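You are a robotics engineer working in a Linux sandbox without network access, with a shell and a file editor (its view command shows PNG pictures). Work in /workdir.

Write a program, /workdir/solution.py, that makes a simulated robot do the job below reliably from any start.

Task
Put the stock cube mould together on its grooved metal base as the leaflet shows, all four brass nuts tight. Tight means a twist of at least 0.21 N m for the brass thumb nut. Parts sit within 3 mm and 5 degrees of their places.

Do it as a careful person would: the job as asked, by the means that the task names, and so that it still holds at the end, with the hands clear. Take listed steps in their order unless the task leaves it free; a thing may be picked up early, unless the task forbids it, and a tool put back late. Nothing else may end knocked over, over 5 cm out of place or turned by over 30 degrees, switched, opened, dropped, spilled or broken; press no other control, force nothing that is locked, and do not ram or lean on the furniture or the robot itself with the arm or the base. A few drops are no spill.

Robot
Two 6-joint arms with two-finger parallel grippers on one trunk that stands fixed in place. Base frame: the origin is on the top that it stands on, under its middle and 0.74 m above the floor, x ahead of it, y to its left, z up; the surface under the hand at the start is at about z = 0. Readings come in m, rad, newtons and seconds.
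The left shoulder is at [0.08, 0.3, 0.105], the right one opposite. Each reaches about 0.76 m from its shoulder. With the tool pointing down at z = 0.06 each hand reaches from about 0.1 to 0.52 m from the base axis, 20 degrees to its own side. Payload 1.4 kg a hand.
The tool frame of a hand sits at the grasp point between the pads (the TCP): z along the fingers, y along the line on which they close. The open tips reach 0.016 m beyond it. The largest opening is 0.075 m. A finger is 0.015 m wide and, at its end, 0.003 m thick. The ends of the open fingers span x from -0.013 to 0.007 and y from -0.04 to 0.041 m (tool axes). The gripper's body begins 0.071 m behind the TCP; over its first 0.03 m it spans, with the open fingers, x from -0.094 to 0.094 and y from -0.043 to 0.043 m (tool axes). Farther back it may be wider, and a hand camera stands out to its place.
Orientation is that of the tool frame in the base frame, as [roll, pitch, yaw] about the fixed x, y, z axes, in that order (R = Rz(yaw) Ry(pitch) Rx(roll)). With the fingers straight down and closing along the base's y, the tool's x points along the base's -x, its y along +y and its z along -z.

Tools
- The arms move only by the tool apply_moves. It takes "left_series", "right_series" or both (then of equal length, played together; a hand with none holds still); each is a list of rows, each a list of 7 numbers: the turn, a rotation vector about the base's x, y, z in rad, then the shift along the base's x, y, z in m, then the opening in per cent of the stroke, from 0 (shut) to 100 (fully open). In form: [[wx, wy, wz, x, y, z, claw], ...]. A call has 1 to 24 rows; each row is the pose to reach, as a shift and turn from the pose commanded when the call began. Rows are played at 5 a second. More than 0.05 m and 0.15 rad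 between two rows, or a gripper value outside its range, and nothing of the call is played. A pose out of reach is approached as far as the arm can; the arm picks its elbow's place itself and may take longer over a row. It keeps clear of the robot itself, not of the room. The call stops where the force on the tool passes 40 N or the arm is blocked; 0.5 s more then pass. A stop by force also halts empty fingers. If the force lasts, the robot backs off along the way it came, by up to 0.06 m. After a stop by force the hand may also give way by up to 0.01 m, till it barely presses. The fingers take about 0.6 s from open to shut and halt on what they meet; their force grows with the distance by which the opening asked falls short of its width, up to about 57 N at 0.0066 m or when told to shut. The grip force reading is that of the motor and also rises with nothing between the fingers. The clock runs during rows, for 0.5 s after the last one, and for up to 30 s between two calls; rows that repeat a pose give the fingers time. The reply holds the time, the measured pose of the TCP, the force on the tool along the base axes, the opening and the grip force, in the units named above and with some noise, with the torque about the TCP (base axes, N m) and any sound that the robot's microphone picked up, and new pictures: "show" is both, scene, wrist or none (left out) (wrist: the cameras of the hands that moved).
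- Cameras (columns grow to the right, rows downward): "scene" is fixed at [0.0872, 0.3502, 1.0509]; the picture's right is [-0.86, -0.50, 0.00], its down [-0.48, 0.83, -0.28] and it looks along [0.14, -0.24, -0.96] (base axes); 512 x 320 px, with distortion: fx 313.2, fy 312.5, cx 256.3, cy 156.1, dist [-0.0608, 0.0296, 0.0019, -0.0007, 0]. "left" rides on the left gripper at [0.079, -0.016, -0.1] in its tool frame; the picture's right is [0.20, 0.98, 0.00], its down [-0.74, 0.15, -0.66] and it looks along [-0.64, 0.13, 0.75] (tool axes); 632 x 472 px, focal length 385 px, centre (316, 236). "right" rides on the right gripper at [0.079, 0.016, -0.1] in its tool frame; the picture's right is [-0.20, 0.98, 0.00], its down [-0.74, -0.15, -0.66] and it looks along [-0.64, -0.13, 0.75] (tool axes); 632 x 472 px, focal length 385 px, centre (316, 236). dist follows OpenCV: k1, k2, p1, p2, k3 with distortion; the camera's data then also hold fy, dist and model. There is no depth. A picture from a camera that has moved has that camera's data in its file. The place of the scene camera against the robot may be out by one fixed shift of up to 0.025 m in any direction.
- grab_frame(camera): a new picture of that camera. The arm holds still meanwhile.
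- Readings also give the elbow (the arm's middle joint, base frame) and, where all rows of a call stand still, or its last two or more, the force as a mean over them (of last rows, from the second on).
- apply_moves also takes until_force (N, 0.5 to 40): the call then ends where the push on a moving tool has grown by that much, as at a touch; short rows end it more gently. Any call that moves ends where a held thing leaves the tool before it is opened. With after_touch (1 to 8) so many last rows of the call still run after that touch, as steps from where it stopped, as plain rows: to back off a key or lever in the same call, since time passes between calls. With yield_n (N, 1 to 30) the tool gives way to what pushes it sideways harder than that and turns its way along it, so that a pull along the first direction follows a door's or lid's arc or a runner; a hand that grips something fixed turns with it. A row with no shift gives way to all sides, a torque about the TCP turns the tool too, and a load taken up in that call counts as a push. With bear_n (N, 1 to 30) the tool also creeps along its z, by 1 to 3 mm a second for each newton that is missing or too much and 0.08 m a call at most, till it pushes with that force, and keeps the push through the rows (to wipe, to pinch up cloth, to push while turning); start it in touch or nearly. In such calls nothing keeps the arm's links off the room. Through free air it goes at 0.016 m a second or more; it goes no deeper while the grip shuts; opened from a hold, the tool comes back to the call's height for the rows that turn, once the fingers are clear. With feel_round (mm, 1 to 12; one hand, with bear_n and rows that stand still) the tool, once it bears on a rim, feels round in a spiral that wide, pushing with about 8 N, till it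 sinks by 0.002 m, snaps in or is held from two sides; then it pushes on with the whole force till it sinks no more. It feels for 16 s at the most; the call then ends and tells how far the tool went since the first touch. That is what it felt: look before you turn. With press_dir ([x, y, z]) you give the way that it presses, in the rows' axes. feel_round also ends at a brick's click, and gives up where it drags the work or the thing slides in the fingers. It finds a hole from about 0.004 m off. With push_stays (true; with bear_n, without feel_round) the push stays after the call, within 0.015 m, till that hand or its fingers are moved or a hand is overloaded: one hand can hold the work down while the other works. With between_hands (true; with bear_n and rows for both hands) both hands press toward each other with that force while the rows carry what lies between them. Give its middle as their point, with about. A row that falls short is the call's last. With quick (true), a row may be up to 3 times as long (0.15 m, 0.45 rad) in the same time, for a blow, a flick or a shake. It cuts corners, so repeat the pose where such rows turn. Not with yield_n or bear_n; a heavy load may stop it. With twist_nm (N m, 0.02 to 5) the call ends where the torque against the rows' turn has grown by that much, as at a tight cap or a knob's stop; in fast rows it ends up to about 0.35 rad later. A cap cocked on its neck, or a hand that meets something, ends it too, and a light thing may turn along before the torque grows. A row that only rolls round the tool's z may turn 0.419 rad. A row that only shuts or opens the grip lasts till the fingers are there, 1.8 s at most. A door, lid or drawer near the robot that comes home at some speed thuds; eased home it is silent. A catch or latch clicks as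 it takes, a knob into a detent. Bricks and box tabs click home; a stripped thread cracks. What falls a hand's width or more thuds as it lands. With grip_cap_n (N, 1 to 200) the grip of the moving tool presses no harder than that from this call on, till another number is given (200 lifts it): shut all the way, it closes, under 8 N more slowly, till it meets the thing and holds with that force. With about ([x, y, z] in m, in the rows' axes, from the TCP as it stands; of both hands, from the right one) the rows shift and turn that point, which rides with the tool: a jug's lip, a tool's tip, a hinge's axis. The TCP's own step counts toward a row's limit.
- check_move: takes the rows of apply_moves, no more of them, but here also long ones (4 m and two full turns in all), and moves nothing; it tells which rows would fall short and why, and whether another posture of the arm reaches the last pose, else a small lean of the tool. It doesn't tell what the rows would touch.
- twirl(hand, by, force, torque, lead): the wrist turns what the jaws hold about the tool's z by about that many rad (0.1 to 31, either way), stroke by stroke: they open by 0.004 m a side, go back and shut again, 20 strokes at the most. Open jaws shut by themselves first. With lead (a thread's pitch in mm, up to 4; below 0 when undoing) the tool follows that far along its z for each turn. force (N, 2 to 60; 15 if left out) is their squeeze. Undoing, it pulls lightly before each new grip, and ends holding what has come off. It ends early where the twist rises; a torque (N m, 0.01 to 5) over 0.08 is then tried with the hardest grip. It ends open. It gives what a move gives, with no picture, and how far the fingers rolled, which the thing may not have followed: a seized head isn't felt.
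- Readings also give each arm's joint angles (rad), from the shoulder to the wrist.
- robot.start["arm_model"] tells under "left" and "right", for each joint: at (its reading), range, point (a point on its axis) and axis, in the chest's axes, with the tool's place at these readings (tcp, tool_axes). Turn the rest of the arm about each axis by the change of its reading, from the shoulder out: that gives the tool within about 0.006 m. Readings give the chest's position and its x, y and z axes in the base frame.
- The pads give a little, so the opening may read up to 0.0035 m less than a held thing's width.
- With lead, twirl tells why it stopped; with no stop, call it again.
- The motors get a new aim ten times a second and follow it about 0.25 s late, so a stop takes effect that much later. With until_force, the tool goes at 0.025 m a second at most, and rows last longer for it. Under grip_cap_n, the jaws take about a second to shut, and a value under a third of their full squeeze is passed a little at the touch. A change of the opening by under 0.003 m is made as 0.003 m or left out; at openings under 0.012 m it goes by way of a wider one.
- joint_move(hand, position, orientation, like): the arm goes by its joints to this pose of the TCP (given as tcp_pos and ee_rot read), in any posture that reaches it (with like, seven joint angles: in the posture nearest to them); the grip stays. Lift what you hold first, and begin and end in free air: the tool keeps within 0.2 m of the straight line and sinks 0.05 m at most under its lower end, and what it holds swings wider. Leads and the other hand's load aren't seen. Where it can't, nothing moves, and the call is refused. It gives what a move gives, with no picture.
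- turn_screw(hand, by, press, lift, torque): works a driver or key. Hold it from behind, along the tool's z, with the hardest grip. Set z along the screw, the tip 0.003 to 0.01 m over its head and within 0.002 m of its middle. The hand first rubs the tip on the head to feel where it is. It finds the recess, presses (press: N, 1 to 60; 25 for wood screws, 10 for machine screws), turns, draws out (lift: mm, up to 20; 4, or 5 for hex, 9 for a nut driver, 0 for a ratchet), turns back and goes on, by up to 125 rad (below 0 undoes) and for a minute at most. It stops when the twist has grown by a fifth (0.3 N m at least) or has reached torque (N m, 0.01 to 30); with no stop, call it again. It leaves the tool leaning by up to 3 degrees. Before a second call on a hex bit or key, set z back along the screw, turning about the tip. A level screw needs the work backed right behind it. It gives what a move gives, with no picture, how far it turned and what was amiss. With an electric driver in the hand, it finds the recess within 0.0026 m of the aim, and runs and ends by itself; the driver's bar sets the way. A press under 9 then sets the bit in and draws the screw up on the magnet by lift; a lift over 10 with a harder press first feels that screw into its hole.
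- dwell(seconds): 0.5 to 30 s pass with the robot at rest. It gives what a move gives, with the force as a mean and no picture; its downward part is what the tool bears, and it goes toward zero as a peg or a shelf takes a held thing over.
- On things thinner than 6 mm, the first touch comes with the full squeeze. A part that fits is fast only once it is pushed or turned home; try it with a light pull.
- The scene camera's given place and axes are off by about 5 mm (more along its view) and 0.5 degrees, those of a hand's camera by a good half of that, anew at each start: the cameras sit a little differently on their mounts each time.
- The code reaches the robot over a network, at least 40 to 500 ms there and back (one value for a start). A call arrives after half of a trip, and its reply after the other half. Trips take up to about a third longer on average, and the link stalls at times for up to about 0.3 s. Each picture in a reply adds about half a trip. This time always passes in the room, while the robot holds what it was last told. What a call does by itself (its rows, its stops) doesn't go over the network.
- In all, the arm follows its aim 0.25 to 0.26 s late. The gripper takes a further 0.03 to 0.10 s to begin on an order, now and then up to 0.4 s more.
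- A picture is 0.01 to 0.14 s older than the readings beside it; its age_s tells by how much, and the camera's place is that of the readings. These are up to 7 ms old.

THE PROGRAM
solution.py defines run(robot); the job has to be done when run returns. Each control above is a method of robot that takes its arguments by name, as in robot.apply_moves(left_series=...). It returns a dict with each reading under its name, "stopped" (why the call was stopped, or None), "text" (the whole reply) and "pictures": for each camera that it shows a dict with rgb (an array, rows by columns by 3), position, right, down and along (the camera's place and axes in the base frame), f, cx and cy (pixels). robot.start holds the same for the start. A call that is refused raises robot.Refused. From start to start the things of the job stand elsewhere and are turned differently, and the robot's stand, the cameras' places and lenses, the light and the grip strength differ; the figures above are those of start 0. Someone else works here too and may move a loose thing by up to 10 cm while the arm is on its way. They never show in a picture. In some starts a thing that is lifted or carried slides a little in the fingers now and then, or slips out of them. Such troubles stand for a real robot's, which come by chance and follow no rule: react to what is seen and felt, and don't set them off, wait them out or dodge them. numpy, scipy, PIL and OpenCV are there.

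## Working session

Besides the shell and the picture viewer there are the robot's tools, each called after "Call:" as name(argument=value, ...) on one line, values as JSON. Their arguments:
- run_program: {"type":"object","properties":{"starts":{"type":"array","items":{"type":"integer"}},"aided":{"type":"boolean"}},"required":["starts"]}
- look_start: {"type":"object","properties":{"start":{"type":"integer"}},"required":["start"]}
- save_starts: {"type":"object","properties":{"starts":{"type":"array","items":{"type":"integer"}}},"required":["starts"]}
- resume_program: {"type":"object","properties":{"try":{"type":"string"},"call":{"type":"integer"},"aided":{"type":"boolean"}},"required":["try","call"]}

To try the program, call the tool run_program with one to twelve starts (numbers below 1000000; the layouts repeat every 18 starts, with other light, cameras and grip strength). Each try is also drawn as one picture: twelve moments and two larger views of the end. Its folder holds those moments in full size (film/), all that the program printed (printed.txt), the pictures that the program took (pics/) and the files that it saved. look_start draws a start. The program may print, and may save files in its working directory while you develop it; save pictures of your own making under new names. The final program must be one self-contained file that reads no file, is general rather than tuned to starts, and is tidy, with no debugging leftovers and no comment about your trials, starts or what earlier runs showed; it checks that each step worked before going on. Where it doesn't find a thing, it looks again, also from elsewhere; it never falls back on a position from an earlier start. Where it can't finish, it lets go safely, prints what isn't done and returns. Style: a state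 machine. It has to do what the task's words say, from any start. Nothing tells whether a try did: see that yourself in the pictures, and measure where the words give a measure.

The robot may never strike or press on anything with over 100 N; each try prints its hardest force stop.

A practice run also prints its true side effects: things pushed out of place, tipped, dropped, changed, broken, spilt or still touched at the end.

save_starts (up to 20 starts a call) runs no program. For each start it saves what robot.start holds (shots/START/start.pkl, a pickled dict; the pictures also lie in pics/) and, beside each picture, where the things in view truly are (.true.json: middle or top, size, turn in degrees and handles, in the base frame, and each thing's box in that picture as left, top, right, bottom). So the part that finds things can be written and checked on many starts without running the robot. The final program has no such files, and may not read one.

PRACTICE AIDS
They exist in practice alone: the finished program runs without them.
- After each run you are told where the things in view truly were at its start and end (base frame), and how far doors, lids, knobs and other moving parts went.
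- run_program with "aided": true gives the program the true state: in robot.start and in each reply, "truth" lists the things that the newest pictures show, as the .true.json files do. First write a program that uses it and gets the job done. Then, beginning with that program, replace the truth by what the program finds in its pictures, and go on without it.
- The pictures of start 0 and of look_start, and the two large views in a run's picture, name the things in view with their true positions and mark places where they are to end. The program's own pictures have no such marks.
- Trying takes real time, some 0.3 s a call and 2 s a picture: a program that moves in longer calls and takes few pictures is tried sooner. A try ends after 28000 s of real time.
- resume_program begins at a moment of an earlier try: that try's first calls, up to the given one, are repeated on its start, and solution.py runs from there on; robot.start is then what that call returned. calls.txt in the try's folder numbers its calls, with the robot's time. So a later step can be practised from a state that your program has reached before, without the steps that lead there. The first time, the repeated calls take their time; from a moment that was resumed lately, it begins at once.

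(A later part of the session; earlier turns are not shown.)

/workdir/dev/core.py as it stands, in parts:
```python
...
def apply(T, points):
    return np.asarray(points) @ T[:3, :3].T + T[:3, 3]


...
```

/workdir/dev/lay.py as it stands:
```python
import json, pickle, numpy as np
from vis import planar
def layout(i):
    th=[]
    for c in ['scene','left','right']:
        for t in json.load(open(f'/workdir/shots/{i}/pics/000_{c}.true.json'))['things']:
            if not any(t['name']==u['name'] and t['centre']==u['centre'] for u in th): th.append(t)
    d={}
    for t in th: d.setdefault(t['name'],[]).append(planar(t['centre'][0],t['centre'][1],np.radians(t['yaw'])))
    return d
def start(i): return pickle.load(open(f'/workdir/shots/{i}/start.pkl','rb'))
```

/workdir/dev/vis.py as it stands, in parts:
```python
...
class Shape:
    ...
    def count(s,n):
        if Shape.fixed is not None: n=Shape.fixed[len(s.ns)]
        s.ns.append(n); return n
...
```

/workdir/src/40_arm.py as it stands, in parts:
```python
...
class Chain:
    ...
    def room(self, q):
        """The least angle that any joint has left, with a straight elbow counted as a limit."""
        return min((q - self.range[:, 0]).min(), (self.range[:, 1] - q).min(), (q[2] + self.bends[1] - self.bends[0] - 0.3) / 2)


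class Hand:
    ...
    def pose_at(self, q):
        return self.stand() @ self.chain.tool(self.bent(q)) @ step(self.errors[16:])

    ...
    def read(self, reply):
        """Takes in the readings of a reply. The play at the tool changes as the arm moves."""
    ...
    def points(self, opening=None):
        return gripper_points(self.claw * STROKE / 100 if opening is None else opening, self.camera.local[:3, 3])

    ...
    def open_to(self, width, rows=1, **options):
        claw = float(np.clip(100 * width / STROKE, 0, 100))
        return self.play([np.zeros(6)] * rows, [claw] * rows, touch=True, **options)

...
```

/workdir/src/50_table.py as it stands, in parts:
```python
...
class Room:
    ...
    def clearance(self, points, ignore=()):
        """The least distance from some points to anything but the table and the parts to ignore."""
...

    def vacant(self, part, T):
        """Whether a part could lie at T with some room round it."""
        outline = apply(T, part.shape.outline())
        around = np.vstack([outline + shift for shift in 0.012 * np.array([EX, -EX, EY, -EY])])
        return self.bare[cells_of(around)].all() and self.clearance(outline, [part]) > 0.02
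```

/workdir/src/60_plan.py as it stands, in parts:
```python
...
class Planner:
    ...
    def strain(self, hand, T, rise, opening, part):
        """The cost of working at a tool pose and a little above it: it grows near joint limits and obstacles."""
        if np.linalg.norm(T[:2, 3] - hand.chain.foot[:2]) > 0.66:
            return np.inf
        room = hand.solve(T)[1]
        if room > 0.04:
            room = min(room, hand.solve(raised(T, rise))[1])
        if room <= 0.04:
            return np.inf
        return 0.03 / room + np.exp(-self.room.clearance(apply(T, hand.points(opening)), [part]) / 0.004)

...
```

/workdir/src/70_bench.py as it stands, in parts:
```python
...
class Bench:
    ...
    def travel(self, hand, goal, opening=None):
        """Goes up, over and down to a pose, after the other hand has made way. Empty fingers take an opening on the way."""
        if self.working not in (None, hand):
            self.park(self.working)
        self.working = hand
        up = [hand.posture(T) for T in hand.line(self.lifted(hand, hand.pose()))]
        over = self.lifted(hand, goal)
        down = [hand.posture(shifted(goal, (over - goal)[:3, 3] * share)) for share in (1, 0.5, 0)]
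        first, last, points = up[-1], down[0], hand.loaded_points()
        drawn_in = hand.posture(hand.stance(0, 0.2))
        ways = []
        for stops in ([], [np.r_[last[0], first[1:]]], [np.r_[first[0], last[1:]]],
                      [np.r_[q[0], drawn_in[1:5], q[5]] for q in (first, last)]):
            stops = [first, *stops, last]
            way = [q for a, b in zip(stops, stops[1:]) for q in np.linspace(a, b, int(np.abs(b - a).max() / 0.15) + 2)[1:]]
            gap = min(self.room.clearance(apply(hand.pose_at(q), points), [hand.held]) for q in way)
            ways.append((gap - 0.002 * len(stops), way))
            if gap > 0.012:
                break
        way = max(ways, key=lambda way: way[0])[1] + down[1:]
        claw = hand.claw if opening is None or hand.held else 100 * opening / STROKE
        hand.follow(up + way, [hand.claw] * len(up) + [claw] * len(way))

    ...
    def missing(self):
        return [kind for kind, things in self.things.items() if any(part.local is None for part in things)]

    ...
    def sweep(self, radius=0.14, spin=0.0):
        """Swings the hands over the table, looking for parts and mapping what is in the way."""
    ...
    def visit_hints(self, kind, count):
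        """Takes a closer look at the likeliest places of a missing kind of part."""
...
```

```bash
cd /workdir && cat src/80_job.py; cat dev/mk.sh dev/build.py dev/dbg.py
```

```text
# ----------------------------------------------------------------------------------------------
# The job
# ----------------------------------------------------------------------------------------------

STUDS = [(x, y) for x in (-STUD_X, STUD_X) for y in (-STUD_Y, STUD_Y)]
# The leaflet's steps, each with its seats on the base.
LEAFLET = {"long slat": [flat(0, (k - 1.5) * PITCH, GROOVE_FLOOR) for k in range(4)],
           "cross slat": [flat((k - 2.5) * PITCH, 0, BASE_TOP, np.pi / 2) for k in range(6)],
           "lid": [flat(0, 0, GRID_TOP - LID_SKIRT)],
           "bar": [flat(x, 0, BAR_FLOOR, np.pi / 2) for x in (-STUD_X, STUD_X)],
           "nut": [flat(x, y, NUT_START) for x, y in STUDS]}
PATIENCE = 8


class Job:
    """The state machine. Each state is a method that gives the name of the next one."""

    def __init__(self, robot):
        self.robot, self.bench = robot, Bench(robot)
        self.state, self.plan, self.target, self.wanted = "survey", None, None, None
        self.setbacks, self.searches, self.down, self.tight = 0, 0, [], []

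    def run(self):
        while self.state:
            try:
                self.state = getattr(self, self.state)()
            except (Setback, self.robot.Refused) as trouble:
                print(f"{self.state}: {trouble}")
                self.trouble, self.setbacks = trouble, self.setbacks + 1
                self.state = None if self.state == "give_up" else "give_up" if self.setbacks > PATIENCE else "recover"

    def seated(self, kind):
        return [part for part in self.bench.belief.parts if part.kind == kind and part.parent is self.bench.base and part.seat is not None]

    def open_seats(self, kind):
        return [Target(self.bench.base, seat, True) for seat in LEAFLET[kind]
                if all(apart(seat, part.seat) > 0.01 for part in self.seated(kind))]

    def survey(self):
        for hand in self.bench.hands:
            hand.calibrate(self.robot.start["pictures"][hand.side])
        self.bench.glance(self.robot.start["pictures"]["scene"])
        self.bench.sweep()
        return "choose"

    def choose(self):
        bench = self.bench
        if bench.working and bench.working.held:
            self.wanted = "base"
            return "search" if bench.base.local is None else "place"
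        kind = next((kind for kind in LEAFLET if self.open_seats(kind)), None)
        if kind is None:
            return "screw"
        parts = [part for part in bench.belief.known(kind) if part not in self.seated(kind)]
        if bench.base.local is None or not parts:
            self.wanted = "base" if parts else kind.replace("slat", "rack")
            return "search"
        seats = self.open_seats(kind)
        if astray := [part for part in parts if part.parent is bench.base]:
            parts, seats = astray[:1], [min(seats, key=lambda seat: apart(seat.local, astray[0].local))]
        self.plan = bench.planner.plan(parts, seats[:1] if kind.endswith("slat") else seats)
        if self.plan is None:
            raise Setback(f"no way was found to bring a {kind} to its place")
        return "pick"

    def search(self):
        bench = self.bench
        if bench.working and not bench.working.held:
            bench.park(bench.working)
        bench.glance(self.robot.grab_frame(camera="scene")["pictures"]["scene"])
        bench.visit_hints(self.wanted, 3)
        if self.wanted in bench.missing():
            self.searches += 1
            bench.sweep(*((0.22, 0.0), (0.2, -1.4), (0.14, 0.0), (0.2, 1.4))[(self.searches - 1) % 4])
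            bench.visit_hints(self.wanted, 3)
        if self.wanted in bench.missing():
            raise Setback(f"a {self.wanted} is still missing")
        return "choose"

    def pick(self):
        self.bench.pick(self.plan)
        return "place"

    def place(self):
        hand = self.plan.hand
        self.target = self.bench.carried_to(hand, self.plan.target)
        self.bench.place(hand, self.target)
        self.bench.release(hand, self.target, self.plan.hold.opening)
        return "inspect"

    def inspect(self):
        if not self.bench.inspect(self.plan.hand, self.plan.part, self.target):
            raise Setback(f"the {self.plan.part.kind} isn't home")
        if self.target.seat:
            self.setbacks = 0
        return "choose"

    def screw(self):
        nut = next((nut for nut in self.seated("nut") if nut not in self.down), None)
        if nut is None:
            return "tighten"
        self.bench.screw(nut, False)
        self.down.append(nut)
        self.setbacks = 0
        return "screw"

    def tighten(self):
        nut = next((nut for nut in self.down[::-1] if nut not in self.tight), None)
        if nut is None:
            return "finish"
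        self.bench.screw(nut, True)
        self.tight.append(nut)
        self.setbacks = 0
        return "tighten"

    def recover(self):
        bench, hand = self.bench, self.bench.working
        if hand.held:
            hand.open_to(0, 3)
            if hand.opening < 0.002:
                print("dropped", hand.held.kind)
                bench.forget(hand.held)
                hand.held = None
                return "give_up"
        elif hand.claw == 0:
            hand.open_to(hand.opening + 0.014, 2, grip_cap_n=200)
        hand.go(bench.lifted(hand, hand.pose()), 0.015)
        if isinstance(self.trouble, Lost) and self.trouble.part is not hand.held:
            bench.forget(self.trouble.part.root())
        return "choose"

    def finish(self):
        self.bench.park(self.bench.working)
        print("The mould is together and its four nuts are tight.")

    def give_up(self):
        hand = self.bench.working
        if hand:
            hand.look()
            self.bench.park(hand)
            self.robot.grab_frame(camera="scene")
        print("Not done")


def run(robot):
    Job(robot).run()
#!/bin/bash
# usage: mk.sh 'stop expression' [checkpoint file] ; writes the dev solution.py
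cd /workdir; python3 dev/build.py
R=None; [ -n "$2" ] && R="'/workdir/runs/$2'"
cat > solution.py <<F
import sys; sys.path.insert(0,'/workdir/dev')
import dbg
def run(robot): dbg.main(robot,resume=$R,stop=lambda j:$1)
F
import glob,sys
src=''.join(open(f).read() for f in sorted(glob.glob('/workdir/src/*.py')))
open('/workdir/dev/core.py','w').write(src)
"""Development wrapper round Job: logging, overlays, checkpoints."""
from dv import *
import core, os, pickle, time, sys, traceback
from rec import Rec
np.set_printoptions(precision=1,suppress=True,linewidth=220)
mm=lambda v:np.asarray(v)*1000
class G: job=None; f=None; off=0; ov=True; stop=None; t0=time.time()
def log(*a):
    print(f'[{G.job.robot._n-1+G.off}]',*a,file=G.f); G.f.flush()
def name(p): return f'{p.kind}#{p.belief.parts.index(p)}' if p in p.belief.parts else 'fingers'
def truth(part,reply):
    ts=[u for u in reply.get('truth') or [] if part.kind.split()[0] in u['name'] and part.kind.split()[-1] in u['name']]
    if not ts or part.root().local is None: return ''
    c=apply(part.pose(),EZ*part.shape.size[2]/2); t=min(ts,key=lambda u:np.linalg.norm(np.array(u['centre'])-c))
    if np.linalg.norm(np.array(t['centre'])-c)>0.04: return ''
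    b=[u for u in reply['truth'] if u['name']=='mould base']
    if b: G.base=flat(*b[0]['centre'][:2],0,np.radians(b[0]['yaw']))
    r=mm(apply(inverse(G.base),t['centre'])) if hasattr(G,'base') else ''
    return f"TRUTH {t['centre']} inbase {r} yaw {t['yaw']} tilt {t['tilt']} {t['foot_top_z']}"
_learn=Belief.learn
def learn(s,picture,camera,parts):
    m=_learn(s,picture,camera,parts); G.ms.append(m); return m
Belief.learn=learn
_obs=Belief.observe
def observe(s,picture,camera,parts,need,doubts=()):
    G.ms=[]; t=time.time(); r=_obs(s,picture,camera,parts,need,doubts); h=camera.parent
    txt=' | '.join(' '.join('%s%d:%.2f'%(g[0].kind[0] if g[0].kind else 'f',*(lambda x:(x.points,x.edges))(Match.of([m[p] for p in g]))) for g in need) for m in G.ms)
    log('   obs',h.side[0],'OK' if r else 'FAIL',txt,f'{time.time()-t:.1f}s','F',h.force,'op',round(h.opening*1000,1))
    if G.ov:
        n=G.job.robot._n-1+G.off; cv2.imwrite(f'ov/{n:04d}.jpg',overlay(s,picture,camera,parts,scale=1.5)[:580])
    j=G.job
    if h.held and j.target is not None and j.state=='place':
        log('      rel',mm(twist_of(inverse(where(j.target))@h.held.pose())),truth(h.held,h.reply))
    return r
Belief.observe=observe
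def wrapm(cls,n,after):
    f=getattr(cls,n)
    def g(s,*a,**k):
        t=time.time(); r=f(s,*a,**k); after(s,r,time.time()-t,*a,**k); return r
    setattr(cls,n,g)
wrapm(Bench,'travel',lambda s,r,t,h,goal,*a:log('  travel',h.side,mm(h.miss(goal))))
wrapm(Hand,'go',lambda s,r,t,goal,*a,**k:log('  go',mm(s.miss(goal)),'F',s.force))
wrapm(Hand,'settle',lambda s,r,t,goal,*a,**k:r and log('  settle',r,mm(s.miss(goal))))
wrapm(Hand,'open_to',lambda s,r,t,w,*a,**k:log('  open',w,'->',s.opening,s.grip_force,'F',s.force,'T',mm(s.torque)))
def traced(s,r,t,poses,**k):
    if 'pushes' in k or 'speed' in k or 'twist_nm' in k: log('  trace',mm(s.miss(poses[-1])),'F',s.force,'T',mm(s.torque),truth(s.held,s.reply) if s.held else '',r or '')
wrapm(Hand,'trace',traced)
wrapm(Planner,'plan',lambda s,r,t,*a:log('PLAN',r and (float(round(r.cost,2)),r.hand.side,name(r.part),'tilt',float(round(np.pi-tilt_of(r.grip),2)),mm(r.grip[:3,3]),'seat' if r.target.seat else 'RELAY',mm(r.target.local[:3,3])),f'{t:.1f}s'))
wrapm(Planner,'strokes',lambda s,r,t,*a:log('STROKES',r[0].side,'tilt',round(np.pi-tilt_of(r[1]),2),'span',round(np.ptp(r[2]),2),f'{t:.1f}s'))
wrapm(Bench,'inspect',lambda s,r,t,h,p,tg:log('INSPECT',name(p),r,mm(twist_of(inverse(tg.local)@G.last_local.get(p,p.local))),truth(p,h.reply)))
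wrapm(Bench,'confirm',lambda s,r,t,v,kind,place:log('  confirm',kind,mm(place[:2,3]),[mm(p.local[:2,3]) for p in s.things[kind] if p.local is not None]))
G.last_local={}
_sight=Bench.sight
def sight(s,hand,*a,**k):
    r=_sight(s,hand,*a,**k)
    for p in k.get('alone',()):
        G.last_local[p]=p.local
        if G.job.state in('screw','tighten'): log('      nut',mm(p.local[:3,3]),truth(p,hand.reply))
    return r
Bench.sight=sight
def checkpoint(j):
    r=j.robot; holders=[j,j.bench,*j.bench.hands]; keep=[h.reply for h in j.bench.hands]; tr=getattr(j,'trouble',None); j.trouble=None
    for o in holders: o.robot=None
    for h in j.bench.hands: h.reply=None
    pickle.dump(j,open(f'ck/{r._n-1+G.off:04d}.pkl','wb'))
    for o in holders: o.robot=r
    for h,k in zip(j.bench.hands,keep): h.reply=k
    j.trouble=tr
class Stop(Exception): pass
def stated(n):
    f=getattr(Job,n)
    def g(s):
        log('STATE',n,f'{time.time()-G.t0:.0f}s')
        if n!='recover': checkpoint(s)
        if n in('recover','give_up','finish'): log('LAST',[h.reply['text'][-300:] for h in s.bench.hands if h is s.bench.working])
        if G.stop and G.stop(s): raise Stop()
        try: return f(s)
        except (Setback,s.robot.Refused) as e: log('SETBACK',e); raise
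    setattr(Job,n,g)
for n in [n for n,f in vars(Job).items() if callable(f) and f.__code__.co_argcount==1 and n not in('run',)]: stated(n)
def begin(robot,resume=None,stop=None,ov=True):
    for d in ('ov','ck'): os.makedirs(d,exist_ok=True)
    G.f=open('dbg.txt','w'); G.stop=stop; G.ov=ov; r=Rec(robot)
    if resume:
        j=pickle.load(open(resume,'rb')); G.off=int(os.path.basename(resume)[:4])
        for o in [j,j.bench,*j.bench.hands]: o.robot=r
        for h in j.bench.hands: h.reply=robot.start
        for p in j.bench.belief.parts: p.shape=SHAPES[p.kind]
    else: j=Job(r)
    G.job=j; return j
def main(robot,**k):
    j=begin(robot,**k)
    try: j.run()
    except Stop: print('stopped by dev')
```

```bash
cd /workdir && nproc && free -g && df -h /workdir | tail -1 && du -sh runs && ls runs | tail -8 && cat dev/rec.py && cat dev/pr.py && cat dev/rp.py
```

```text
2
               total        used        free      shared  buff/cache   available
Mem:               3           0           3           0           0           3
Swap:              0           0           0
/dev/vda        252G  2.4G   79G   3% /
815M	runs
014_start7
015_start0
016_start0
017_start0
017_start1
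017_start2
017_start3
018_start9
"""Development wrapper: logs every call and reply to log.pkl (pictures as files)."""
import pickle, time, cv2, os, numpy as np
class Rec:
    def __init__(s,robot):
        s._r=robot; s.Refused=robot.Refused; s.start=robot.start; s._n=0; s._f=open('log.pkl','wb'); os.makedirs('im',exist_ok=True)
        s._log('start',{},robot.start,0)
    def _log(s,name,kw,r,dt):
        r=dict(r); pics={}
        for c,p in (r.get('pictures') or {}).items():
            p=dict(p); f=f'im/{s._n:04d}_{c}.png'; cv2.imwrite(f,p.pop('rgb')[:,:,::-1],[cv2.IMWRITE_PNG_COMPRESSION,1]); p['file']=f; pics[c]=p
        r['pictures']=pics
        pickle.dump((s._n,name,kw,r,dt),s._f); s._f.flush(); s._n+=1
    def note(s,tag,**kw):
        pickle.dump((s._n-1,'note',dict(tag=tag,**kw),{},0),s._f); s._f.flush()
    def __getattr__(s,name):
        def call(**kw):
            t=time.time()
            try: r=getattr(s._r,name)(**kw)
            except s.Refused as e:
                s._log(name,kw,{'refused':str(e)},time.time()-t); raise
            s._log(name,kw,r,time.time()-t); return r
        return call
def load(d):
    out=[]
    with open(d+'/log.pkl','rb') as f:
        while True:
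            try: out.append(pickle.load(f))
            except EOFError: break
    return out
def picture(d,p):
    p=dict(p); p['rgb']=cv2.imread(d+'/'+p['file'])[:,:,::-1].copy(); return p
from rp import *
import re,collections
from lay import start
P=pickle.load(open('../runs/018_start9/probe.pkl','rb')); st=start(9); C={s:Chain(st,s) for s in SIDES}
print(C['left'].foot,C['left'].shoulder,mm(C['left'].lengths),mm(C['left'].reach),mm(C['left'].bends))
why=lambda t:(re.findall(r'row \d+: ([^;)]*)',t) or ['ok'])[-1]
print(collections.Counter(why(p[3]) for p in P)); print(P[0][3][:200])
def seg(pts,a,b):
    t=np.clip((pts-a)@(b-a)/((b-a)@(b-a)),0,1); return np.linalg.norm(pts-a-t[:,None]*(b-a),axis=1).min()
rows=[]
for side,q,qo,t in P:
    o=SIDES[side=='left']; T,pts,_=C[side].forward(q); To,po,_=C[o].forward(qo)
    g=apply(T,gripper_points(0.045,(0.079,-0.016 if side=='left' else 0.016,-0.1)))
    arm=np.vstack([np.linspace(pts[i],pts[i+1],8) for i in (2,3)]+[np.linspace(pts[4],T[:3,3],8)[:5]])
    rows.append((why(t),min(seg(g,po[i],po[i+1]) for i in range(4)),min(seg(arm,po[i],po[i+1]) for i in range(4)),np.linalg.norm(g[:,:2],axis=1).min(),np.linalg.norm(arm[:,:2],axis=1).min(),min(seg(g,pts[i],pts[i+1]) for i in range(2))))
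for w in sorted({r[0] for r in rows}):
    a=np.array([r[1:] for r in rows if r[0]==w]); print(w,len(a))
    if w=='ok': print(mm(np.sort(a,0)[:6]).round().T)
    else: print(mm(np.sort(a,0)[::-1][:8]).round().T)
im=np.full((700,1500,3),255,np.uint8)
X=lambda p:(int(750-p[1]*1400),int(520-p[0]*1400))
for side,q,qo,t in P:
    T,pts,_=C[side].forward(q); s=np.array([1,1 if side=='left' else -1,1]); w=why(t); rs=re.findall(r'row (\d+):',t)
    c=(0,160,0) if w=='ok' else (0,0,255) if 'body' in w else (255,0,0)
    if 'body' in w and '3' not in rs: c=(0,200,255)
    cv2.circle(im,X(T[:3,3]*s),int(2+T[2,3]*35),c,1+(w!='ok')); cv2.line(im,X(T[:3,3]*s),X(apply(T,(0.015,0,0))*s),c,1)
for p in ((0,0),C['left'].foot,C['right'].foot): cv2.circle(im,X(p),8,(0,0,0),-1)
cv2.imwrite('/tmp/a.png',im)
for p in [p for p in P if 'body' in p[3]][:4]: print(p[3][:330])
"""Offline replay: feeds the logged replies of a run to a checkpointed job."""
from dv import *
import core, pickle, rec
np.set_printoptions(precision=1,suppress=True,linewidth=200)
mm=lambda v:np.asarray(v)*1000
class Halt(Exception): pass
class Fake:
    class Refused(Exception): pass
    def __init__(s,d,n):
        s.d=d; s.L={e[0]:e for e in rec.load(d) if e[1]!='note'}; s.n=n; s.start=s.get(0); s.halt=10**9
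    def get(s,n):
        r=dict(s.L[n][3]); r['pictures']={c:rec.picture(s.d,p) for c,p in r.get('pictures',{}).items()}; return r
    def __getattr__(s,name):
        def call(**kw):
            if s.n>=s.halt: raise Halt()
            s.n+=1; return s.get(s.n)
        return call
def job(run,n):
    d='/workdir/runs/'+run; r=Fake(d,n)
    if n==0: return Job(r)
    j=pickle.load(open(f'{d}/ck/{n:04d}.pkl','rb'))
    for o in [j,j.bench,*j.bench.hands]: o.robot=r
    for h in j.bench.hands: h.reply=r.get(n)
    for p in j.bench.belief.parts: p.shape=SHAPES[p.kind]
    return j
def until_observe(j,n):
    """Runs the job up to the observation of call n; gives its arguments."""
    o=Belief.observe; got=[]
    def f(s,*a,**k):
        if j.robot.n>=n: got.append(a); raise Halt()
        return o(s,*a,**k)
    Belief.observe=f
    try: j.run()
    except Halt: pass
    Belief.observe=o
    return got[0]
```

```bash
cd /workdir && python3 - <<'E'
import re
def sub(f,a,b,n=1):
    s=open(f).read(); assert s.count(a)>=1,(f,a); open(f,'w').write(s.replace(a,b) if n==0 else s.replace(a,b,n))
sub('src/50_table.py','''    def vacant(self, part, T):''','''    def leeway(self, T):
        """How far a gripper at T is from where the robot would halt it for coming near an arm's foot."""
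        body = apply(T, (-0.037, 0, -0.082))
        return min(np.linalg.norm(body - (foot[0] - 0.019, foot[1], 0.009)) for foot in self.feet) - 0.178

    def vacant(self, part, T):''')
sub('src/60_plan.py','''        return 0.03 / room + np.exp(-self.room.clearance(apply(T, hand.points(opening)), [part]) / 0.004)''',
'''        gap = self.room.clearance(apply(T, hand.points(opening)), [part])
        return 0.03 / room + np.exp(-gap / 0.004) + np.exp(-self.room.leeway(T) / 0.01)''')
sub('src/70_bench.py','''            gap = min(self.room.clearance(apply(hand.pose_at(q), points), [hand.held]) for q in way)''',
'''            gap = min(min(self.room.clearance(apply(T, points), [hand.held]), self.room.leeway(T)) for T in map(hand.pose_at, way))''')
sub('src/80_job.py','''        bench, hand = self.bench, self.bench.working
        if hand.held:
            hand.open_to(0, 3)''','''        bench, hand = self.bench, self.bench.working
        if hand is None:
            return "choose"
        if hand.held:
            hand.open_to(0, 3)''')
sub('src/80_job.py','''        self.bench.sweep()
        return "choose"''','''        self.bench.sweep()
        for kind in self.bench.missing():
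            self.bench.visit_hints(kind, 3)
        return "choose"''')
E
dev/mk.sh "False"; cat solution.py; python3 -c "
import sys; sys.path.insert(0,'dev'); import dbg"
```

```text
import sys; sys.path.insert(0,'/workdir/dev')
import dbg
def run(robot): dbg.main(robot,resume=None,stop=lambda j:False)
```

Call:
run_program(starts=[0,1,2,3,4,5], aided=true)

```text
start 0: the program ran to its end; ended at 4942 s after 2170 calls; force stops 0; side effects: none; picture: runs/019_start0/film.png
truly, at the start (base frame, m): mould base middle [0.371, 0.114, 0.039], turned -95.0 degrees; long slat middle [0.19, 0.41, 0.025], turned -126.0 degrees; long slat middle [0.214, 0.392, 0.025], turned -126.0 degrees; long slat middle [0.238, 0.375, 0.025], turned -126.0 degrees; long slat middle [0.263, 0.357, 0.025], turned -126.0 degrees; cross slat middle [0.451, 0.484, 0.021], turned 2.0 degrees; cross slat middle [0.452, 0.452, 0.021], turned 2.0 degrees; cross slat middle [0.454, 0.421, 0.021], turned 2.0 degrees; cross slat middle [0.455, 0.389, 0.021], turned 2.0 degrees; cross slat middle [0.456, 0.357, 0.021], turned 2.0 degrees; cross slat middle [0.457, 0.325, 0.021], turned 2.0 degrees; mould lid middle [0.409, -0.16, 0.018], turned -89.0 degrees; clamp bar middle [0.272, -0.346, 0.006], turned -10.0 degrees; clamp bar middle [0.157, -0.202, 0.006], turned -84.0 degrees; brass thumb nut middle [0.508, 0.071, 0.008], turned -82.0 degrees; brass thumb nut middle [0.281, -0.148, 0.008], turned -86.0 degrees
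truly, at the end (base frame, m): mould base middle [0.371, 0.114, 0.039], turned -95.0 degrees; long slat middle [0.415, 0.111, 0.03], turned 85.0 degrees; mould lid middle [0.369, 0.113, 0.059], turned -95.0 degrees; clamp bar middle [0.365, 0.055, 0.06], turned -5.0 degrees; clamp bar middle [0.376, 0.173, 0.06], turned -5.0 degrees; brass thumb nut middle [0.456, 0.167, 0.074], turned 166.0 degrees; brass thumb nut middle [0.445, 0.047, 0.073], turned -162.0 degrees; brass thumb nut middle [0.296, 0.181, 0.075], turned 13.0 degrees; brass thumb nut middle [0.286, 0.062, 0.074], turned -75.0 degrees; thumb knob middle [0.133, -0.59, 0.023], turned -90.0 degrees; handle post middle [0.193, -0.59, 0.056], turned -90.0 degrees; peg board middle [0.163, -0.59, 0.015], turned -90.0 degrees; sesame oil cruet middle [0.123, -0.672, 0.044], turned -90.0 degrees; slat holder middle [0.227, 0.383, 0.008], turned -126.0 degrees; pepper shaker middle [0.196, -0.672, 0.038], turned -90.0 degrees; salt shaker middle [0.123, -0.745, 0.038], turned -90.0 degrees
place: the bar doesn't go home
pick: the nut isn't where it was
tighten: the left arm was stopped: row 1 (row 1: joint 4 at its end (1 is at the shoulder); short by 0.01 m and 0.017 rad)
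tighten: the nut doesn't get tight
tighten: the left arm was stopped: row 1 (row 1: joint 4 at its end (1 is at the shoulder); short by 0.015 m and 0.035 rad)
tighten: the left arm was stopped: row 1 (row 1: joint 4 at its end (1 is at the shoulder); short by 0.008 m and 0.017 rad)
tighten: the nut doesn't get tight
tighten: the nut doesn't get tight
tighten: the nut doesn't get tight
tighten: the nut doesn't get tight
tighten: the nut doesn't get tight
Not done

start 1: the program ran to its end; ended at 5148 s after 2102 calls; force stops 0; side effects: none; picture: runs/019_start1/film.png
truly, at the start (base frame, m): mould base middle [0.273, 0.11, 0.039], turned -80.0 degrees; long slat middle [0.253, 0.41, 0.025], turned -97.0 degrees; long slat middle [0.283, 0.406, 0.025], turned -97.0 degrees; long slat middle [0.313, 0.402, 0.025], turned -97.0 degrees; long slat middle [0.343, 0.398, 0.025], turned -97.0 degrees; cross slat middle [0.495, 0.466, 0.021], turned -10.0 degrees; cross slat middle [0.49, 0.434, 0.021], turned -10.0 degrees; cross slat middle [0.484, 0.403, 0.021], turned -10.0 degrees; cross slat middle [0.478, 0.372, 0.021], turned -10.0 degrees; cross slat middle [0.472, 0.341, 0.021], turned -10.0 degrees; cross slat middle [0.466, 0.309, 0.021], turned -10.0 degrees; mould lid middle [0.448, -0.138, 0.018], turned -88.0 degrees; clamp bar middle [0.303, -0.173, 0.006], turned -68.0 degrees; clamp bar middle [0.2, -0.197, 0.006], turned 87.0 degrees; brass thumb nut middle [0.151, -0.16, 0.008], turned -172.0 degrees; brass thumb nut middle [0.505, -0.284, 0.008], turned 36.0 degrees
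truly, at the end (base frame, m): mould base middle [0.273, 0.11, 0.039], turned -80.0 degrees; mould lid middle [0.272, 0.108, 0.058], turned -80.0 degrees; clamp bar middle [0.283, 0.051, 0.06], turned -170.0 degrees; clamp bar middle [0.262, 0.17, 0.06], turned -170.0 degrees; brass thumb nut middle [0.204, 0.037, 0.075], turned 8.0 degrees; brass thumb nut middle [0.341, 0.183, 0.074], turned -75.0 degrees; brass thumb nut middle [0.362, 0.065, 0.075], turned 44.0 degrees; thumb knob middle [0.133, -0.59, 0.023], turned -90.0 degrees; handle post middle [0.193, -0.59, 0.056], turned -90.0 degrees; peg board middle [0.163, -0.59, 0.015], turned -90.0 degrees; sesame oil cruet middle [0.123, -0.672, 0.044], turned -90.0 degrees; pepper shaker middle [0.196, -0.672, 0.038], turned -90.0 degrees; slat holder middle [0.296, 0.405, 0.008], turned -98.0 degrees; salt shaker middle [0.123, -0.745, 0.038], turned -90.0 degrees; rice vinegar cruet middle [0.196, -0.745, 0.044], turned -90.0 degrees; cruet stand middle [0.318, -0.71, 0.063], turned -90.0 degrees
tighten: the nut doesn't get tight
tighten: the nut doesn't get tight
tighten: the nut doesn't get tight
tighten: the nut doesn't get tight
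tighten: the nut doesn't get tight
tighten: the nut doesn't get tight
tighten: the nut doesn't get tight
tighten: the nut doesn't get tight
tighten: the nut doesn't get tight
Not done

start 2: the program ran to its end; ended at 215 s after 116 calls; force stops 0; side effects: none; picture: runs/019_start2/film.png
truly, at the start (base frame, m): mould base middle [0.382, 0.056, 0.039], turned -89.0 degrees; long slat middle [0.234, 0.298, 0.025], turned -80.0 degrees; long slat middle [0.264, 0.304, 0.025], turned -80.0 degrees; long slat middle [0.293, 0.309, 0.025], turned -80.0 degrees; long slat middle [0.323, 0.314, 0.025], turned -80.0 degrees; cross slat middle [0.476, 0.392, 0.021], turned 5.0 degrees; cross slat middle [0.479, 0.361, 0.021], turned 5.0 degrees; cross slat middle [0.482, 0.329, 0.021], turned 5.0 degrees; cross slat middle [0.484, 0.297, 0.021], turned 5.0 degrees; cross slat middle [0.487, 0.266, 0.021], turned 5.0 degrees; cross slat middle [0.489, 0.234, 0.021], turned 5.0 degrees; mould lid middle [0.444, -0.179, 0.018], turned -92.0 degrees; clamp bar middle [0.346, -0.185, 0.006], turned -90.0 degrees; clamp bar middle [0.305, -0.371, 0.006], turned 3.0 degrees; brass thumb nut middle [0.235, -0.019, 0.008], turned -177.0 degrees; brass thumb nut middle [0.29, -0.096, 0.008], turned -164.0 degrees
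truly, at the end (base frame, m): mould base middle [0.382, 0.056, 0.039], turned -89.0 degrees; long slat middle [0.234, 0.297, 0.025], turned -80.0 degrees; long slat middle [0.367, 0.056, 0.03], turned -89.0 degrees; long slat middle [0.428, 0.057, 0.03], turned -89.0 degrees; long slat middle [0.398, 0.056, 0.03], turned -90.0 degrees; cross slat middle [0.476, 0.392, 0.021], turned 5.0 degrees; cross slat middle [0.479, 0.361, 0.021], turned 5.0 degrees; cross slat middle [0.482, 0.329, 0.021], turned 5.0 degrees; cross slat middle [0.484, 0.297, 0.021], turned 5.0 degrees; cross slat middle [0.487, 0.266, 0.021], turned 5.0 degrees; cross slat middle [0.489, 0.234, 0.021], turned 5.0 degrees; mould lid middle [0.444, -0.179, 0.018], turned -92.0 degrees; clamp bar middle [0.346, -0.185, 0.006], turned -90.0 degrees; clamp bar middle [0.305, -0.371, 0.006], turned 3.0 degrees; brass thumb nut middle [0.235, -0.019, 0.008], turned -177.0 degrees; brass thumb nut middle [0.29, -0.096, 0.008], turned -164.0 degrees
pick: the left arm was stopped: stopped in row 4 (left hand): the held thing left the tool; the commanded pose is now the measured one
dropped long slat
Not done

start 3: the program ran to its end; ended at 5570 s after 2179 calls; force stops 0; side effects: none; picture: runs/019_start3/film.png
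truly, at the start (base frame, m): mould base middle [0.374, 0.001, 0.039], turned 97.0 degrees; long slat middle [0.216, 0.298, 0.025], turned -105.0 degrees; long slat middle [0.245, 0.291, 0.025], turned -105.0 degrees; long slat middle [0.274, 0.283, 0.025], turned -105.0 degrees; long slat middle [0.303, 0.275, 0.025], turned -105.0 degrees; cross slat middle [0.429, 0.376, 0.021], turned 24.0 degrees; cross slat middle [0.442, 0.346, 0.021], turned 24.0 degrees; cross slat middle [0.455, 0.317, 0.021], turned 24.0 degrees; cross slat middle [0.468, 0.288, 0.021], turned 24.0 degrees; cross slat middle [0.48, 0.259, 0.021], turned 24.0 degrees; cross slat middle [0.493, 0.23, 0.021], turned 24.0 degrees; mould lid middle [0.44, -0.253, 0.018], turned -88.0 degrees; clamp bar middle [0.177, 0.07, 0.006], turned -130.0 degrees; clamp bar middle [0.305, -0.466, 0.006], turned 58.0 degrees; brass thumb nut middle [0.028, -0.128, 0.008], turned 74.0 degrees; brass thumb nut middle [0.215, -0.159, 0.008], turned -175.0 degrees
truly, at the end (base frame, m): mould base middle [0.373, 0.002, 0.039], turned 97.0 degrees; mould lid middle [0.372, 0.002, 0.059], turned -83.0 degrees; clamp bar middle [0.366, 0.062, 0.06], turned 7.0 degrees; clamp bar middle [0.38, -0.058, 0.06], turned -173.0 degrees; brass thumb nut middle [0.445, 0.071, 0.074], turned 96.0 degrees; brass thumb nut middle [0.286, 0.052, 0.074], turned 178.0 degrees; brass thumb nut middle [0.46, -0.048, 0.075], turned -101.0 degrees; brass thumb nut middle [0.301, -0.067, 0.075], turned 50.0 degrees; thumb knob middle [0.133, -0.69, 0.023], turned -90.0 degrees; peg board middle [0.163, -0.69, 0.015], turned -90.0 degrees; sesame oil cruet middle [0.123, -0.772, 0.044], turned -90.0 degrees; pepper shaker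 middle [0.196, -0.772, 0.038], turned -90.0 degrees; slat holder middle [0.258, 0.287, 0.008], turned -105.0 degrees; salt shaker middle [0.123, -0.845, 0.038], turned -90.0 degrees; rice vinegar cruet middle [0.196, -0.845, 0.044], turned -90.0 degrees; cruet stand middle [0.318, -0.81, 0.063], turned -90.0 degrees
tighten: the nut doesn't get tight
tighten: the nut doesn't get tight
tighten: the left arm was stopped: stopped in row 2 (left hand): the held thing left the tool; the commanded pose is now the measured one
tighten: the nut doesn't get tight
tighten: the nut doesn't get tight
tighten: the nut doesn't get tight
tighten: the nut doesn't get tight
tighten: the nut doesn't get tight
tighten: the nut doesn't get tight
Not done

start 4: the program ran to its end; ended at 1166 s after 584 calls; force stops 0; side effects: none; picture: runs/019_start4/film.png
truly, at the start (base frame, m): mould base middle [0.381, -0.075, 0.039], turned -96.0 degrees; long slat middle [0.21, 0.207, 0.025], turned -103.0 degrees; long slat middle [0.239, 0.2, 0.025], turned -103.0 degrees; long slat middle [0.268, 0.194, 0.025], turned -103.0 degrees; long slat middle [0.297, 0.187, 0.025], turned -103.0 degrees; cross slat middle [0.434, 0.276, 0.021], turned 4.0 degrees; cross slat middle [0.436, 0.244, 0.021], turned 4.0 degrees; cross slat middle [0.438, 0.213, 0.021], turned 4.0 degrees; cross slat middle [0.44, 0.181, 0.021], turned 4.0 degrees; cross slat middle [0.442, 0.149, 0.021], turned 4.0 degrees; cross slat middle [0.444, 0.117, 0.021], turned 4.0 degrees; mould lid middle [0.436, -0.331, 0.018], turned -75.0 degrees; clamp bar middle [0.237, -0.338, 0.006], turned -87.0 degrees; clamp bar middle [0.3, -0.368, 0.006], turned -85.0 degrees; brass thumb nut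 middle [0.168, -0.183, 0.008], turned 141.0 degrees; brass thumb nut middle [0.188, -0.097, 0.008], turned 27.0 degrees
truly, at the end (base frame, m): mould base middle [0.381, -0.075, 0.039], turned -95.0 degrees; long slat middle [0.396, -0.076, 0.03], turned -95.0 degrees; long slat middle [0.426, -0.079, 0.03], turned -95.0 degrees; long slat middle [0.336, -0.071, 0.03], turned -95.0 degrees; long slat middle [0.366, -0.073, 0.03], turned -95.0 degrees; cross slat middle [0.377, -0.119, 0.034], turned -5.0 degrees; cross slat middle [0.379, -0.09, 0.034], turned -5.0 degrees; cross slat middle [0.382, -0.06, 0.034], turned -5.0 degrees; cross slat middle [0.385, -0.03, 0.034], turned -5.0 degrees; cross slat middle [0.388, 0.0, 0.034], turned -6.0 degrees; mould lid middle [0.38, -0.076, 0.059], turned 85.0 degrees; clamp bar middle [0.387, -0.016, 0.06], turned -5.0 degrees; clamp bar middle [0.375, -0.135, 0.06], turned -6.0 degrees; brass thumb nut middle [0.455, -0.142, 0.081], turned -117.0 degrees; brass thumb nut middle [0.296, -0.127, 0.081], turned -98.0 degrees; brass thumb nut middle [0.308, -0.007, 0.081], turned 120.0 degrees
pick: the right arm was stopped: row 2 (row 2: the arm would meet the robot's body; short by 0.004 m and 0.0 rad)
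pick: the right arm was stopped: row 1 (row 1: the arm would meet the robot's body; short by 0.014 m and 0.052 rad)
pick: the right arm was stopped: row 1 (row 1: the arm would meet the robot's body; short by 0.003 m and 0.017 rad)
pick: the right arm was stopped: row 1 (row 1: the arm would meet the robot's body; short by 0.018 m and 0.0 rad)
pick: the right arm was stopped: row 1 (row 1: the arm would meet the robot's body; short by 0.021 m and 0.035 rad)
pick: the right arm was stopped: row 1 (row 1: the arm would meet the robot's body; short by 0.019 m and 0.0 rad)
pick: the right arm was stopped: row 2 (row 2: the arm would meet the robot's body; short by 0.004 m and 0.0 rad)
pick: the right arm was stopped: row 1 (row 1: the arm would meet the robot's body; short by 0.019 m and 0.0 rad)
pick: the right arm was stopped: row 1 (row 1: the arm would meet the robot's body; short by 0.02 m and 0.017 rad)
Not done

start 5: the program ran to its end; ended at 1055 s after 589 calls; force stops 0; side effects: none; picture: runs/019_start5/film.png
truly, at the start (base frame, m): mould base middle [0.326, 0.222, 0.039], turned -88.0 degrees; long slat middle [0.202, 0.47, 0.025], turned -66.0 degrees; long slat middle [0.229, 0.482, 0.025], turned -66.0 degrees; long slat middle [0.257, 0.494, 0.025], turned -66.0 degrees; long slat middle [0.284, 0.506, 0.025], turned -66.0 degrees; cross slat middle [0.445, 0.574, 0.021], turned 15.0 degrees; cross slat middle [0.453, 0.543, 0.021], turned 15.0 degrees; cross slat middle [0.461, 0.512, 0.021], turned 15.0 degrees; cross slat middle [0.47, 0.482, 0.021], turned 15.0 degrees; cross slat middle [0.478, 0.451, 0.021], turned 15.0 degrees; cross slat middle [0.487, 0.42, 0.021], turned 15.0 degrees; mould lid middle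 [0.456, -0.008, 0.018], turned -90.0 degrees; clamp bar middle [0.351, -0.047, 0.006], turned -89.0 degrees; clamp bar middle [0.208, -0.026, 0.006], turned 166.0 degrees; brass thumb nut middle [0.226, 0.044, 0.008], turned -119.0 degrees; brass thumb nut middle [0.107, 0.153, 0.008], turned -117.0 degrees
truly, at the end (base frame, m): mould base middle [0.326, 0.222, 0.039], turned -88.0 degrees; mould lid middle [0.324, 0.223, 0.059], turned -87.0 degrees; clamp bar middle [0.328, 0.163, 0.06], turned 2.0 degrees; clamp bar middle [0.323, 0.282, 0.06], turned -178.0 degrees; brass thumb nut middle [0.249, 0.159, 0.081], turned 30.0 degrees; brass thumb nut middle [0.244, 0.279, 0.081], turned -105.0 degrees; brass thumb nut middle [0.107, -0.195, 0.008], turned -166.0 degrees; brass thumb nut middle [0.404, 0.285, 0.081], turned -137.0 degrees; sesame oil cruet middle [0.123, -0.572, 0.044], turned -90.0 degrees; handle post middle [0.193, -0.49, 0.056], turned -90.0 degrees; thumb knob middle [0.133, -0.49, 0.023], turned -90.0 degrees; pepper shaker middle [0.196, -0.572, 0.038], turned -90.0 degrees; peg board middle [0.163, -0.49, 0.015], turned -90.0 degrees; salt shaker middle [0.123, -0.645, 0.038], turned -90.0 degrees; rice vinegar cruet middle [0.196, -0.645, 0.044], turned -90.0 degrees; slat holder middle [0.242, 0.487, 0.008], turned -66.0 degrees
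place: the long slat doesn't go home
place: the long slat doesn't go home
place: the bar doesn't go home
place: the bar doesn't go home
pick: the left arm was stopped: row 1 (row 1: the arm would meet the robot's body; short by 0.02 m and 0.0 rad)
pick: the left arm was stopped: row 2 (row 2: the arm would meet the robot's body; short by 0.009 m and 0.0 rad)
pick: the left arm was stopped: row 1 (row 1: the arm would meet the robot's body; short by 0.015 m and 0.017 rad)
pick: the left arm was stopped: row 1 (row 1: the arm would meet the robot's body; short by 0.021 m and 0.017 rad)
pick: the left arm was stopped: row 2 (row 2: the arm would meet the robot's body; short by 0.01 m and 0.0 rad)
pick: the left arm was stopped: row 2 (row 2: the arm would meet the robot's body; short by 0.003 m and 0.0 rad)
pick: the left arm was stopped: row 1 (row 1: the arm would meet the robot's body; short by 0.02 m and 0.017 rad)
pick: the left arm was stopped: row 1 (row 1: the arm would meet the robot's body; short by 0.015 m and 0.0 rad)
pick: the left arm was stopped: row 1 (row 1: the arm would meet the robot's body; short by 0.004 m and 0.0 rad)
Not done
```

```bash
cd /workdir; grep -n "STATE screw\|STATE tighten\|STROKES" runs/019_start1/dbg.txt | head -40; n=$(grep -n "STATE screw" runs/019_start1/dbg.txt | head -1 | cut -d: -f1); sed -n "$n,$((n+45))p" runs/019_start1/dbg.txt | cut -c1-170
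```

```text
646:[468] STATE screw 1128s
647:[468] STROKES left tilt 0.0 span 3.2 1.3s
728:[547] STATE screw 1454s
729:[547] STROKES left tilt 0.0 span 3.2 0.7s
797:[613] STATE screw 1664s
798:[613] STROKES left tilt 0.0 span 3.2 1.4s
872:[684] STATE screw 1953s
873:[684] STROKES left tilt 0.0 span 3.2 0.6s
941:[749] STATE screw 2203s
942:[749] STATE tighten 2203s
943:[749] STROKES left tilt 0.0 span 3.2 0.6s
1089:[895] STATE screw 3092s
1090:[895] STATE tighten 3092s
1091:[895] STROKES left tilt 0.0 span 3.2 1.1s
1228:[1042] STATE screw 4190s
1229:[1042] STATE tighten 4190s
1230:[1042] STROKES left tilt 0.0 span 3.2 1.0s
1370:[1197] STATE screw 5437s
1371:[1197] STATE tighten 5437s
1372:[1197] STROKES left tilt 0.0 span 3.2 1.0s
1512:[1350] STATE screw 6702s
1513:[1350] STATE tighten 6702s
1514:[1350] STROKES left tilt 0.0 span 3.2 1.0s
1654:[1503] STATE screw 7818s
1655:[1503] STATE tighten 7818s
1656:[1503] STROKES left tilt 0.0 span 3.2 0.5s
1793:[1653] STATE screw 8973s
1794:[1653] STATE tighten 8973s
1795:[1653] STROKES left tilt 0.0 span 3.2 1.3s
1938:[1805] STATE screw 10119s
1939:[1805] STATE tighten 10119s
1940:[1805] STROKES left tilt 0.0 span 3.2 1.1s
2090:[1959] STATE screw 11232s
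2091:[1959] STATE tighten 11232s
2092:[1959] STROKES left tilt 0.0 span 3.2 1.0s
[468] STATE screw 1128s
[468] STROKES left tilt 0.0 span 3.2 1.3s
[470]   travel right [  0.3  -5.7   1.4  -9.6 -10.1   1.5]
[471]   travel left [ 1.   1.2 -2.2 11.  -3.8  2.4]
[472]    obs l OK b603:0.77 n84:0.79 | b610:0.77 n84:0.61 0.7s F [ 0.8 -0.1  0.7] op 41.7
[472]       nut [59.9 80.  73. ] 
[473]   go [ -1.8  -0.7   2.  -11.7   3.9   3.5] F [0.6 0.4 0.7]
[474]   trace [-0.6 -0.5 -1.3 -3.8  9.7  0.3] F [1.4 0.6 0.8] T [-20.  20.   0.]  
[475]    obs l OK b287:0.79 n84:0.78 | b296:0.80 n84:0.84 0.9s F [ 0.8 -0.6  1.2] op 41.7
[475]       nut [59.9 80.  73. ] TRUTH [0.184, 0.155, 0.081] inbase [-59.8 -79.8  81. ] yaw 166.0 tilt 0 [0.073, 0.089]
[476]   open 0 -> 0.0272 20.6 F [ 0.7 -1.3  1.1] T [ 20. 100.   0.]
[477]   trace [  0.1   0.2  -0.5  20.7   8.9 -12.9] F [ 0.  -1.2  1.3] T [ 60. 160.  40.]  
[479]   open 0.042 -> 0.0422 0.0 F [ 0.1 -0.9  1.5] T [-10.   0.  10.]
[480]   trace [-1.  -1.  -0.1 -3.2  4.9 -2.7] F [1.2 0.4 0.7] T [-20. -10. -10.]  
[481]    obs l OK b287:0.77 n84:0.76 | b291:0.77 n84:0.79 1.3s F [1.4 0.4 0.5] op 42.2
[481]       nut [59.9 80.  72.9] TRUTH [0.184, 0.155, 0.081] inbase [-59.8 -79.8  81. ] yaw -16.0 tilt 0 [0.073, 0.089]
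[482]   open 0 -> 0.027 21.4 F [0.9 0.1 0.9] T [-30.  20. -70.]
[483]   trace [  0.6   1.3   1.3  14.4  13.1 -14.4] F [ 2.3 -0.9 -0.6] T [-60.  10.  30.]  
[485]   open 0.042 -> 0.0422 0.1 F [ 1.3 -2.2  0.6] T [-10. -30. -30.]
[486]   trace [-0.6 -0.6  0.1 -5.1  4.8  1.8] F [ 1.6 -0.4  1.5] T [-30. -60. -10.]  
[487]    obs l OK b287:0.76 n84:0.77 | b295:0.78 n84:0.82 0.8s F [1.7 0.1 0.9] op 42.2
[487]       nut [59.9 80.  72.6] TRUTH [0.184, 0.155, 0.08] inbase [-59.8 -79.8  80. ] yaw 161.0 tilt 0 [0.072, 0.088]
[488]   open 0 -> 0.027 21.0 F [0.7 0.2 1.3] T [-50.  10. -20.]
[489]   trace [  1.    1.1   1.6   6.6  19.5 -14.9] F [ 1.4 -2.   0. ] T [90. 10. 50.]  
[491]   open 0.042 -> 0.0422 0.1 F [ 1.4 -0.8 -0.3] T [-30. -20.  40.]
[492]   trace [-1.6 -1.2  0.6 -7.8 -1.8  2.8] F [1.9 0.  1.3] T [  0. -40. -30.]  
[493]    obs l OK b283:0.82 n84:0.81 0.5s F [ 2.3 -0.5  1.3] op 42.2
[493]       nut [59.9 79.9 72.2] TRUTH [0.184, 0.155, 0.08] inbase [-59.8 -79.8  80. ] yaw -22.0 tilt 0 [0.072, 0.088]
[494]   open 0 -> 0.0269 21.3 F [2.  0.  1.5] T [ 40.  20. -20.]
[495]   trace [ 1.6  1.7  0.8 -5.1 15.1 -9.1] F [ 1.1 -0.4  0.5] T [80. 80. 60.]  
[497]   open 0.042 -> 0.0418 0.2 F [ 0.8 -0.5  0.1] T [  0. -50. -20.]
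[498]   trace [ 0.4  0.5 -0.5  4.9  7.  -3.3] F [1.3 0.2 1.1] T [ 10. -40. -40.]  
[499]    obs l OK b290:0.79 n84:0.81 | b295:0.77 n84:0.81 1.0s F [ 1.3 -0.3  0.7] op 41.8
[499]       nut [59.9 79.9 71.5] TRUTH [0.184, 0.155, 0.079] inbase [-59.8 -79.8  79. ] yaw 154.0 tilt 0 [0.071, 0.087]
[500]   open 0 -> 0.0267 21.7 F [-0.1  0.3  0.4] T [ 10. -70. -30.]
[501]   trace [ 1.1 -0.3  0.9 -4.7 22.7 -7.6] F [ 2.8 -0.7  0.5] T [110. 160.  40.]  
[503]   open 0.042 -> 0.0417 0.0 F [ 0.8 -1.2  0.9] T [ 30. -30. -40.]
[504]   trace [-0.2 -0.6  0.4 -6.3 -0.9  3.1] F [1.9 0.1 0.4] T [-10. -60. -40.]  
[505]    obs l OK b284:0.83 n84:0.83 0.4s F [ 1.6 -0.7 -0.1] op 41.7
[505]       nut [59.9 79.9 71.1] TRUTH [0.184, 0.155, 0.078] inbase [-59.8 -79.8  78. ] yaw -31.0 tilt 0 [0.07, 0.086]
[506]   open 0 -> 0.0265 21.1 F [ 0.8 -1.   1.6] T [ 30.   0. -10.]
[507]   trace [  1.5   0.5   0.8 -13.3  21.7 -10.7] F [ 3.8 -2.6 -0.2] T [ 70. 230.   0.]  
[509]   open 0.042 -> 0.0417 0.0 F [ 0.4  0.4 -0.5] T [  0. -30. -50.]
[510]   trace [ 0.6 -0.2  0.1  2.6  0.5 -0.5] F [1.1 1.  1.6] T [ 20. -60. -10.]  
[511]    obs l OK b282:0.83 n84:0.83 0.5s F [1.6 0.6 1.4] op 41.7
[511]       nut [59.9 79.9 70.6] TRUTH [0.184, 0.155, 0.078] inbase [-59.8 -79.8  78. ] yaw 147.0 tilt 0 [0.07, 0.086]
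```

View /workdir/runs/019_start1/film.png

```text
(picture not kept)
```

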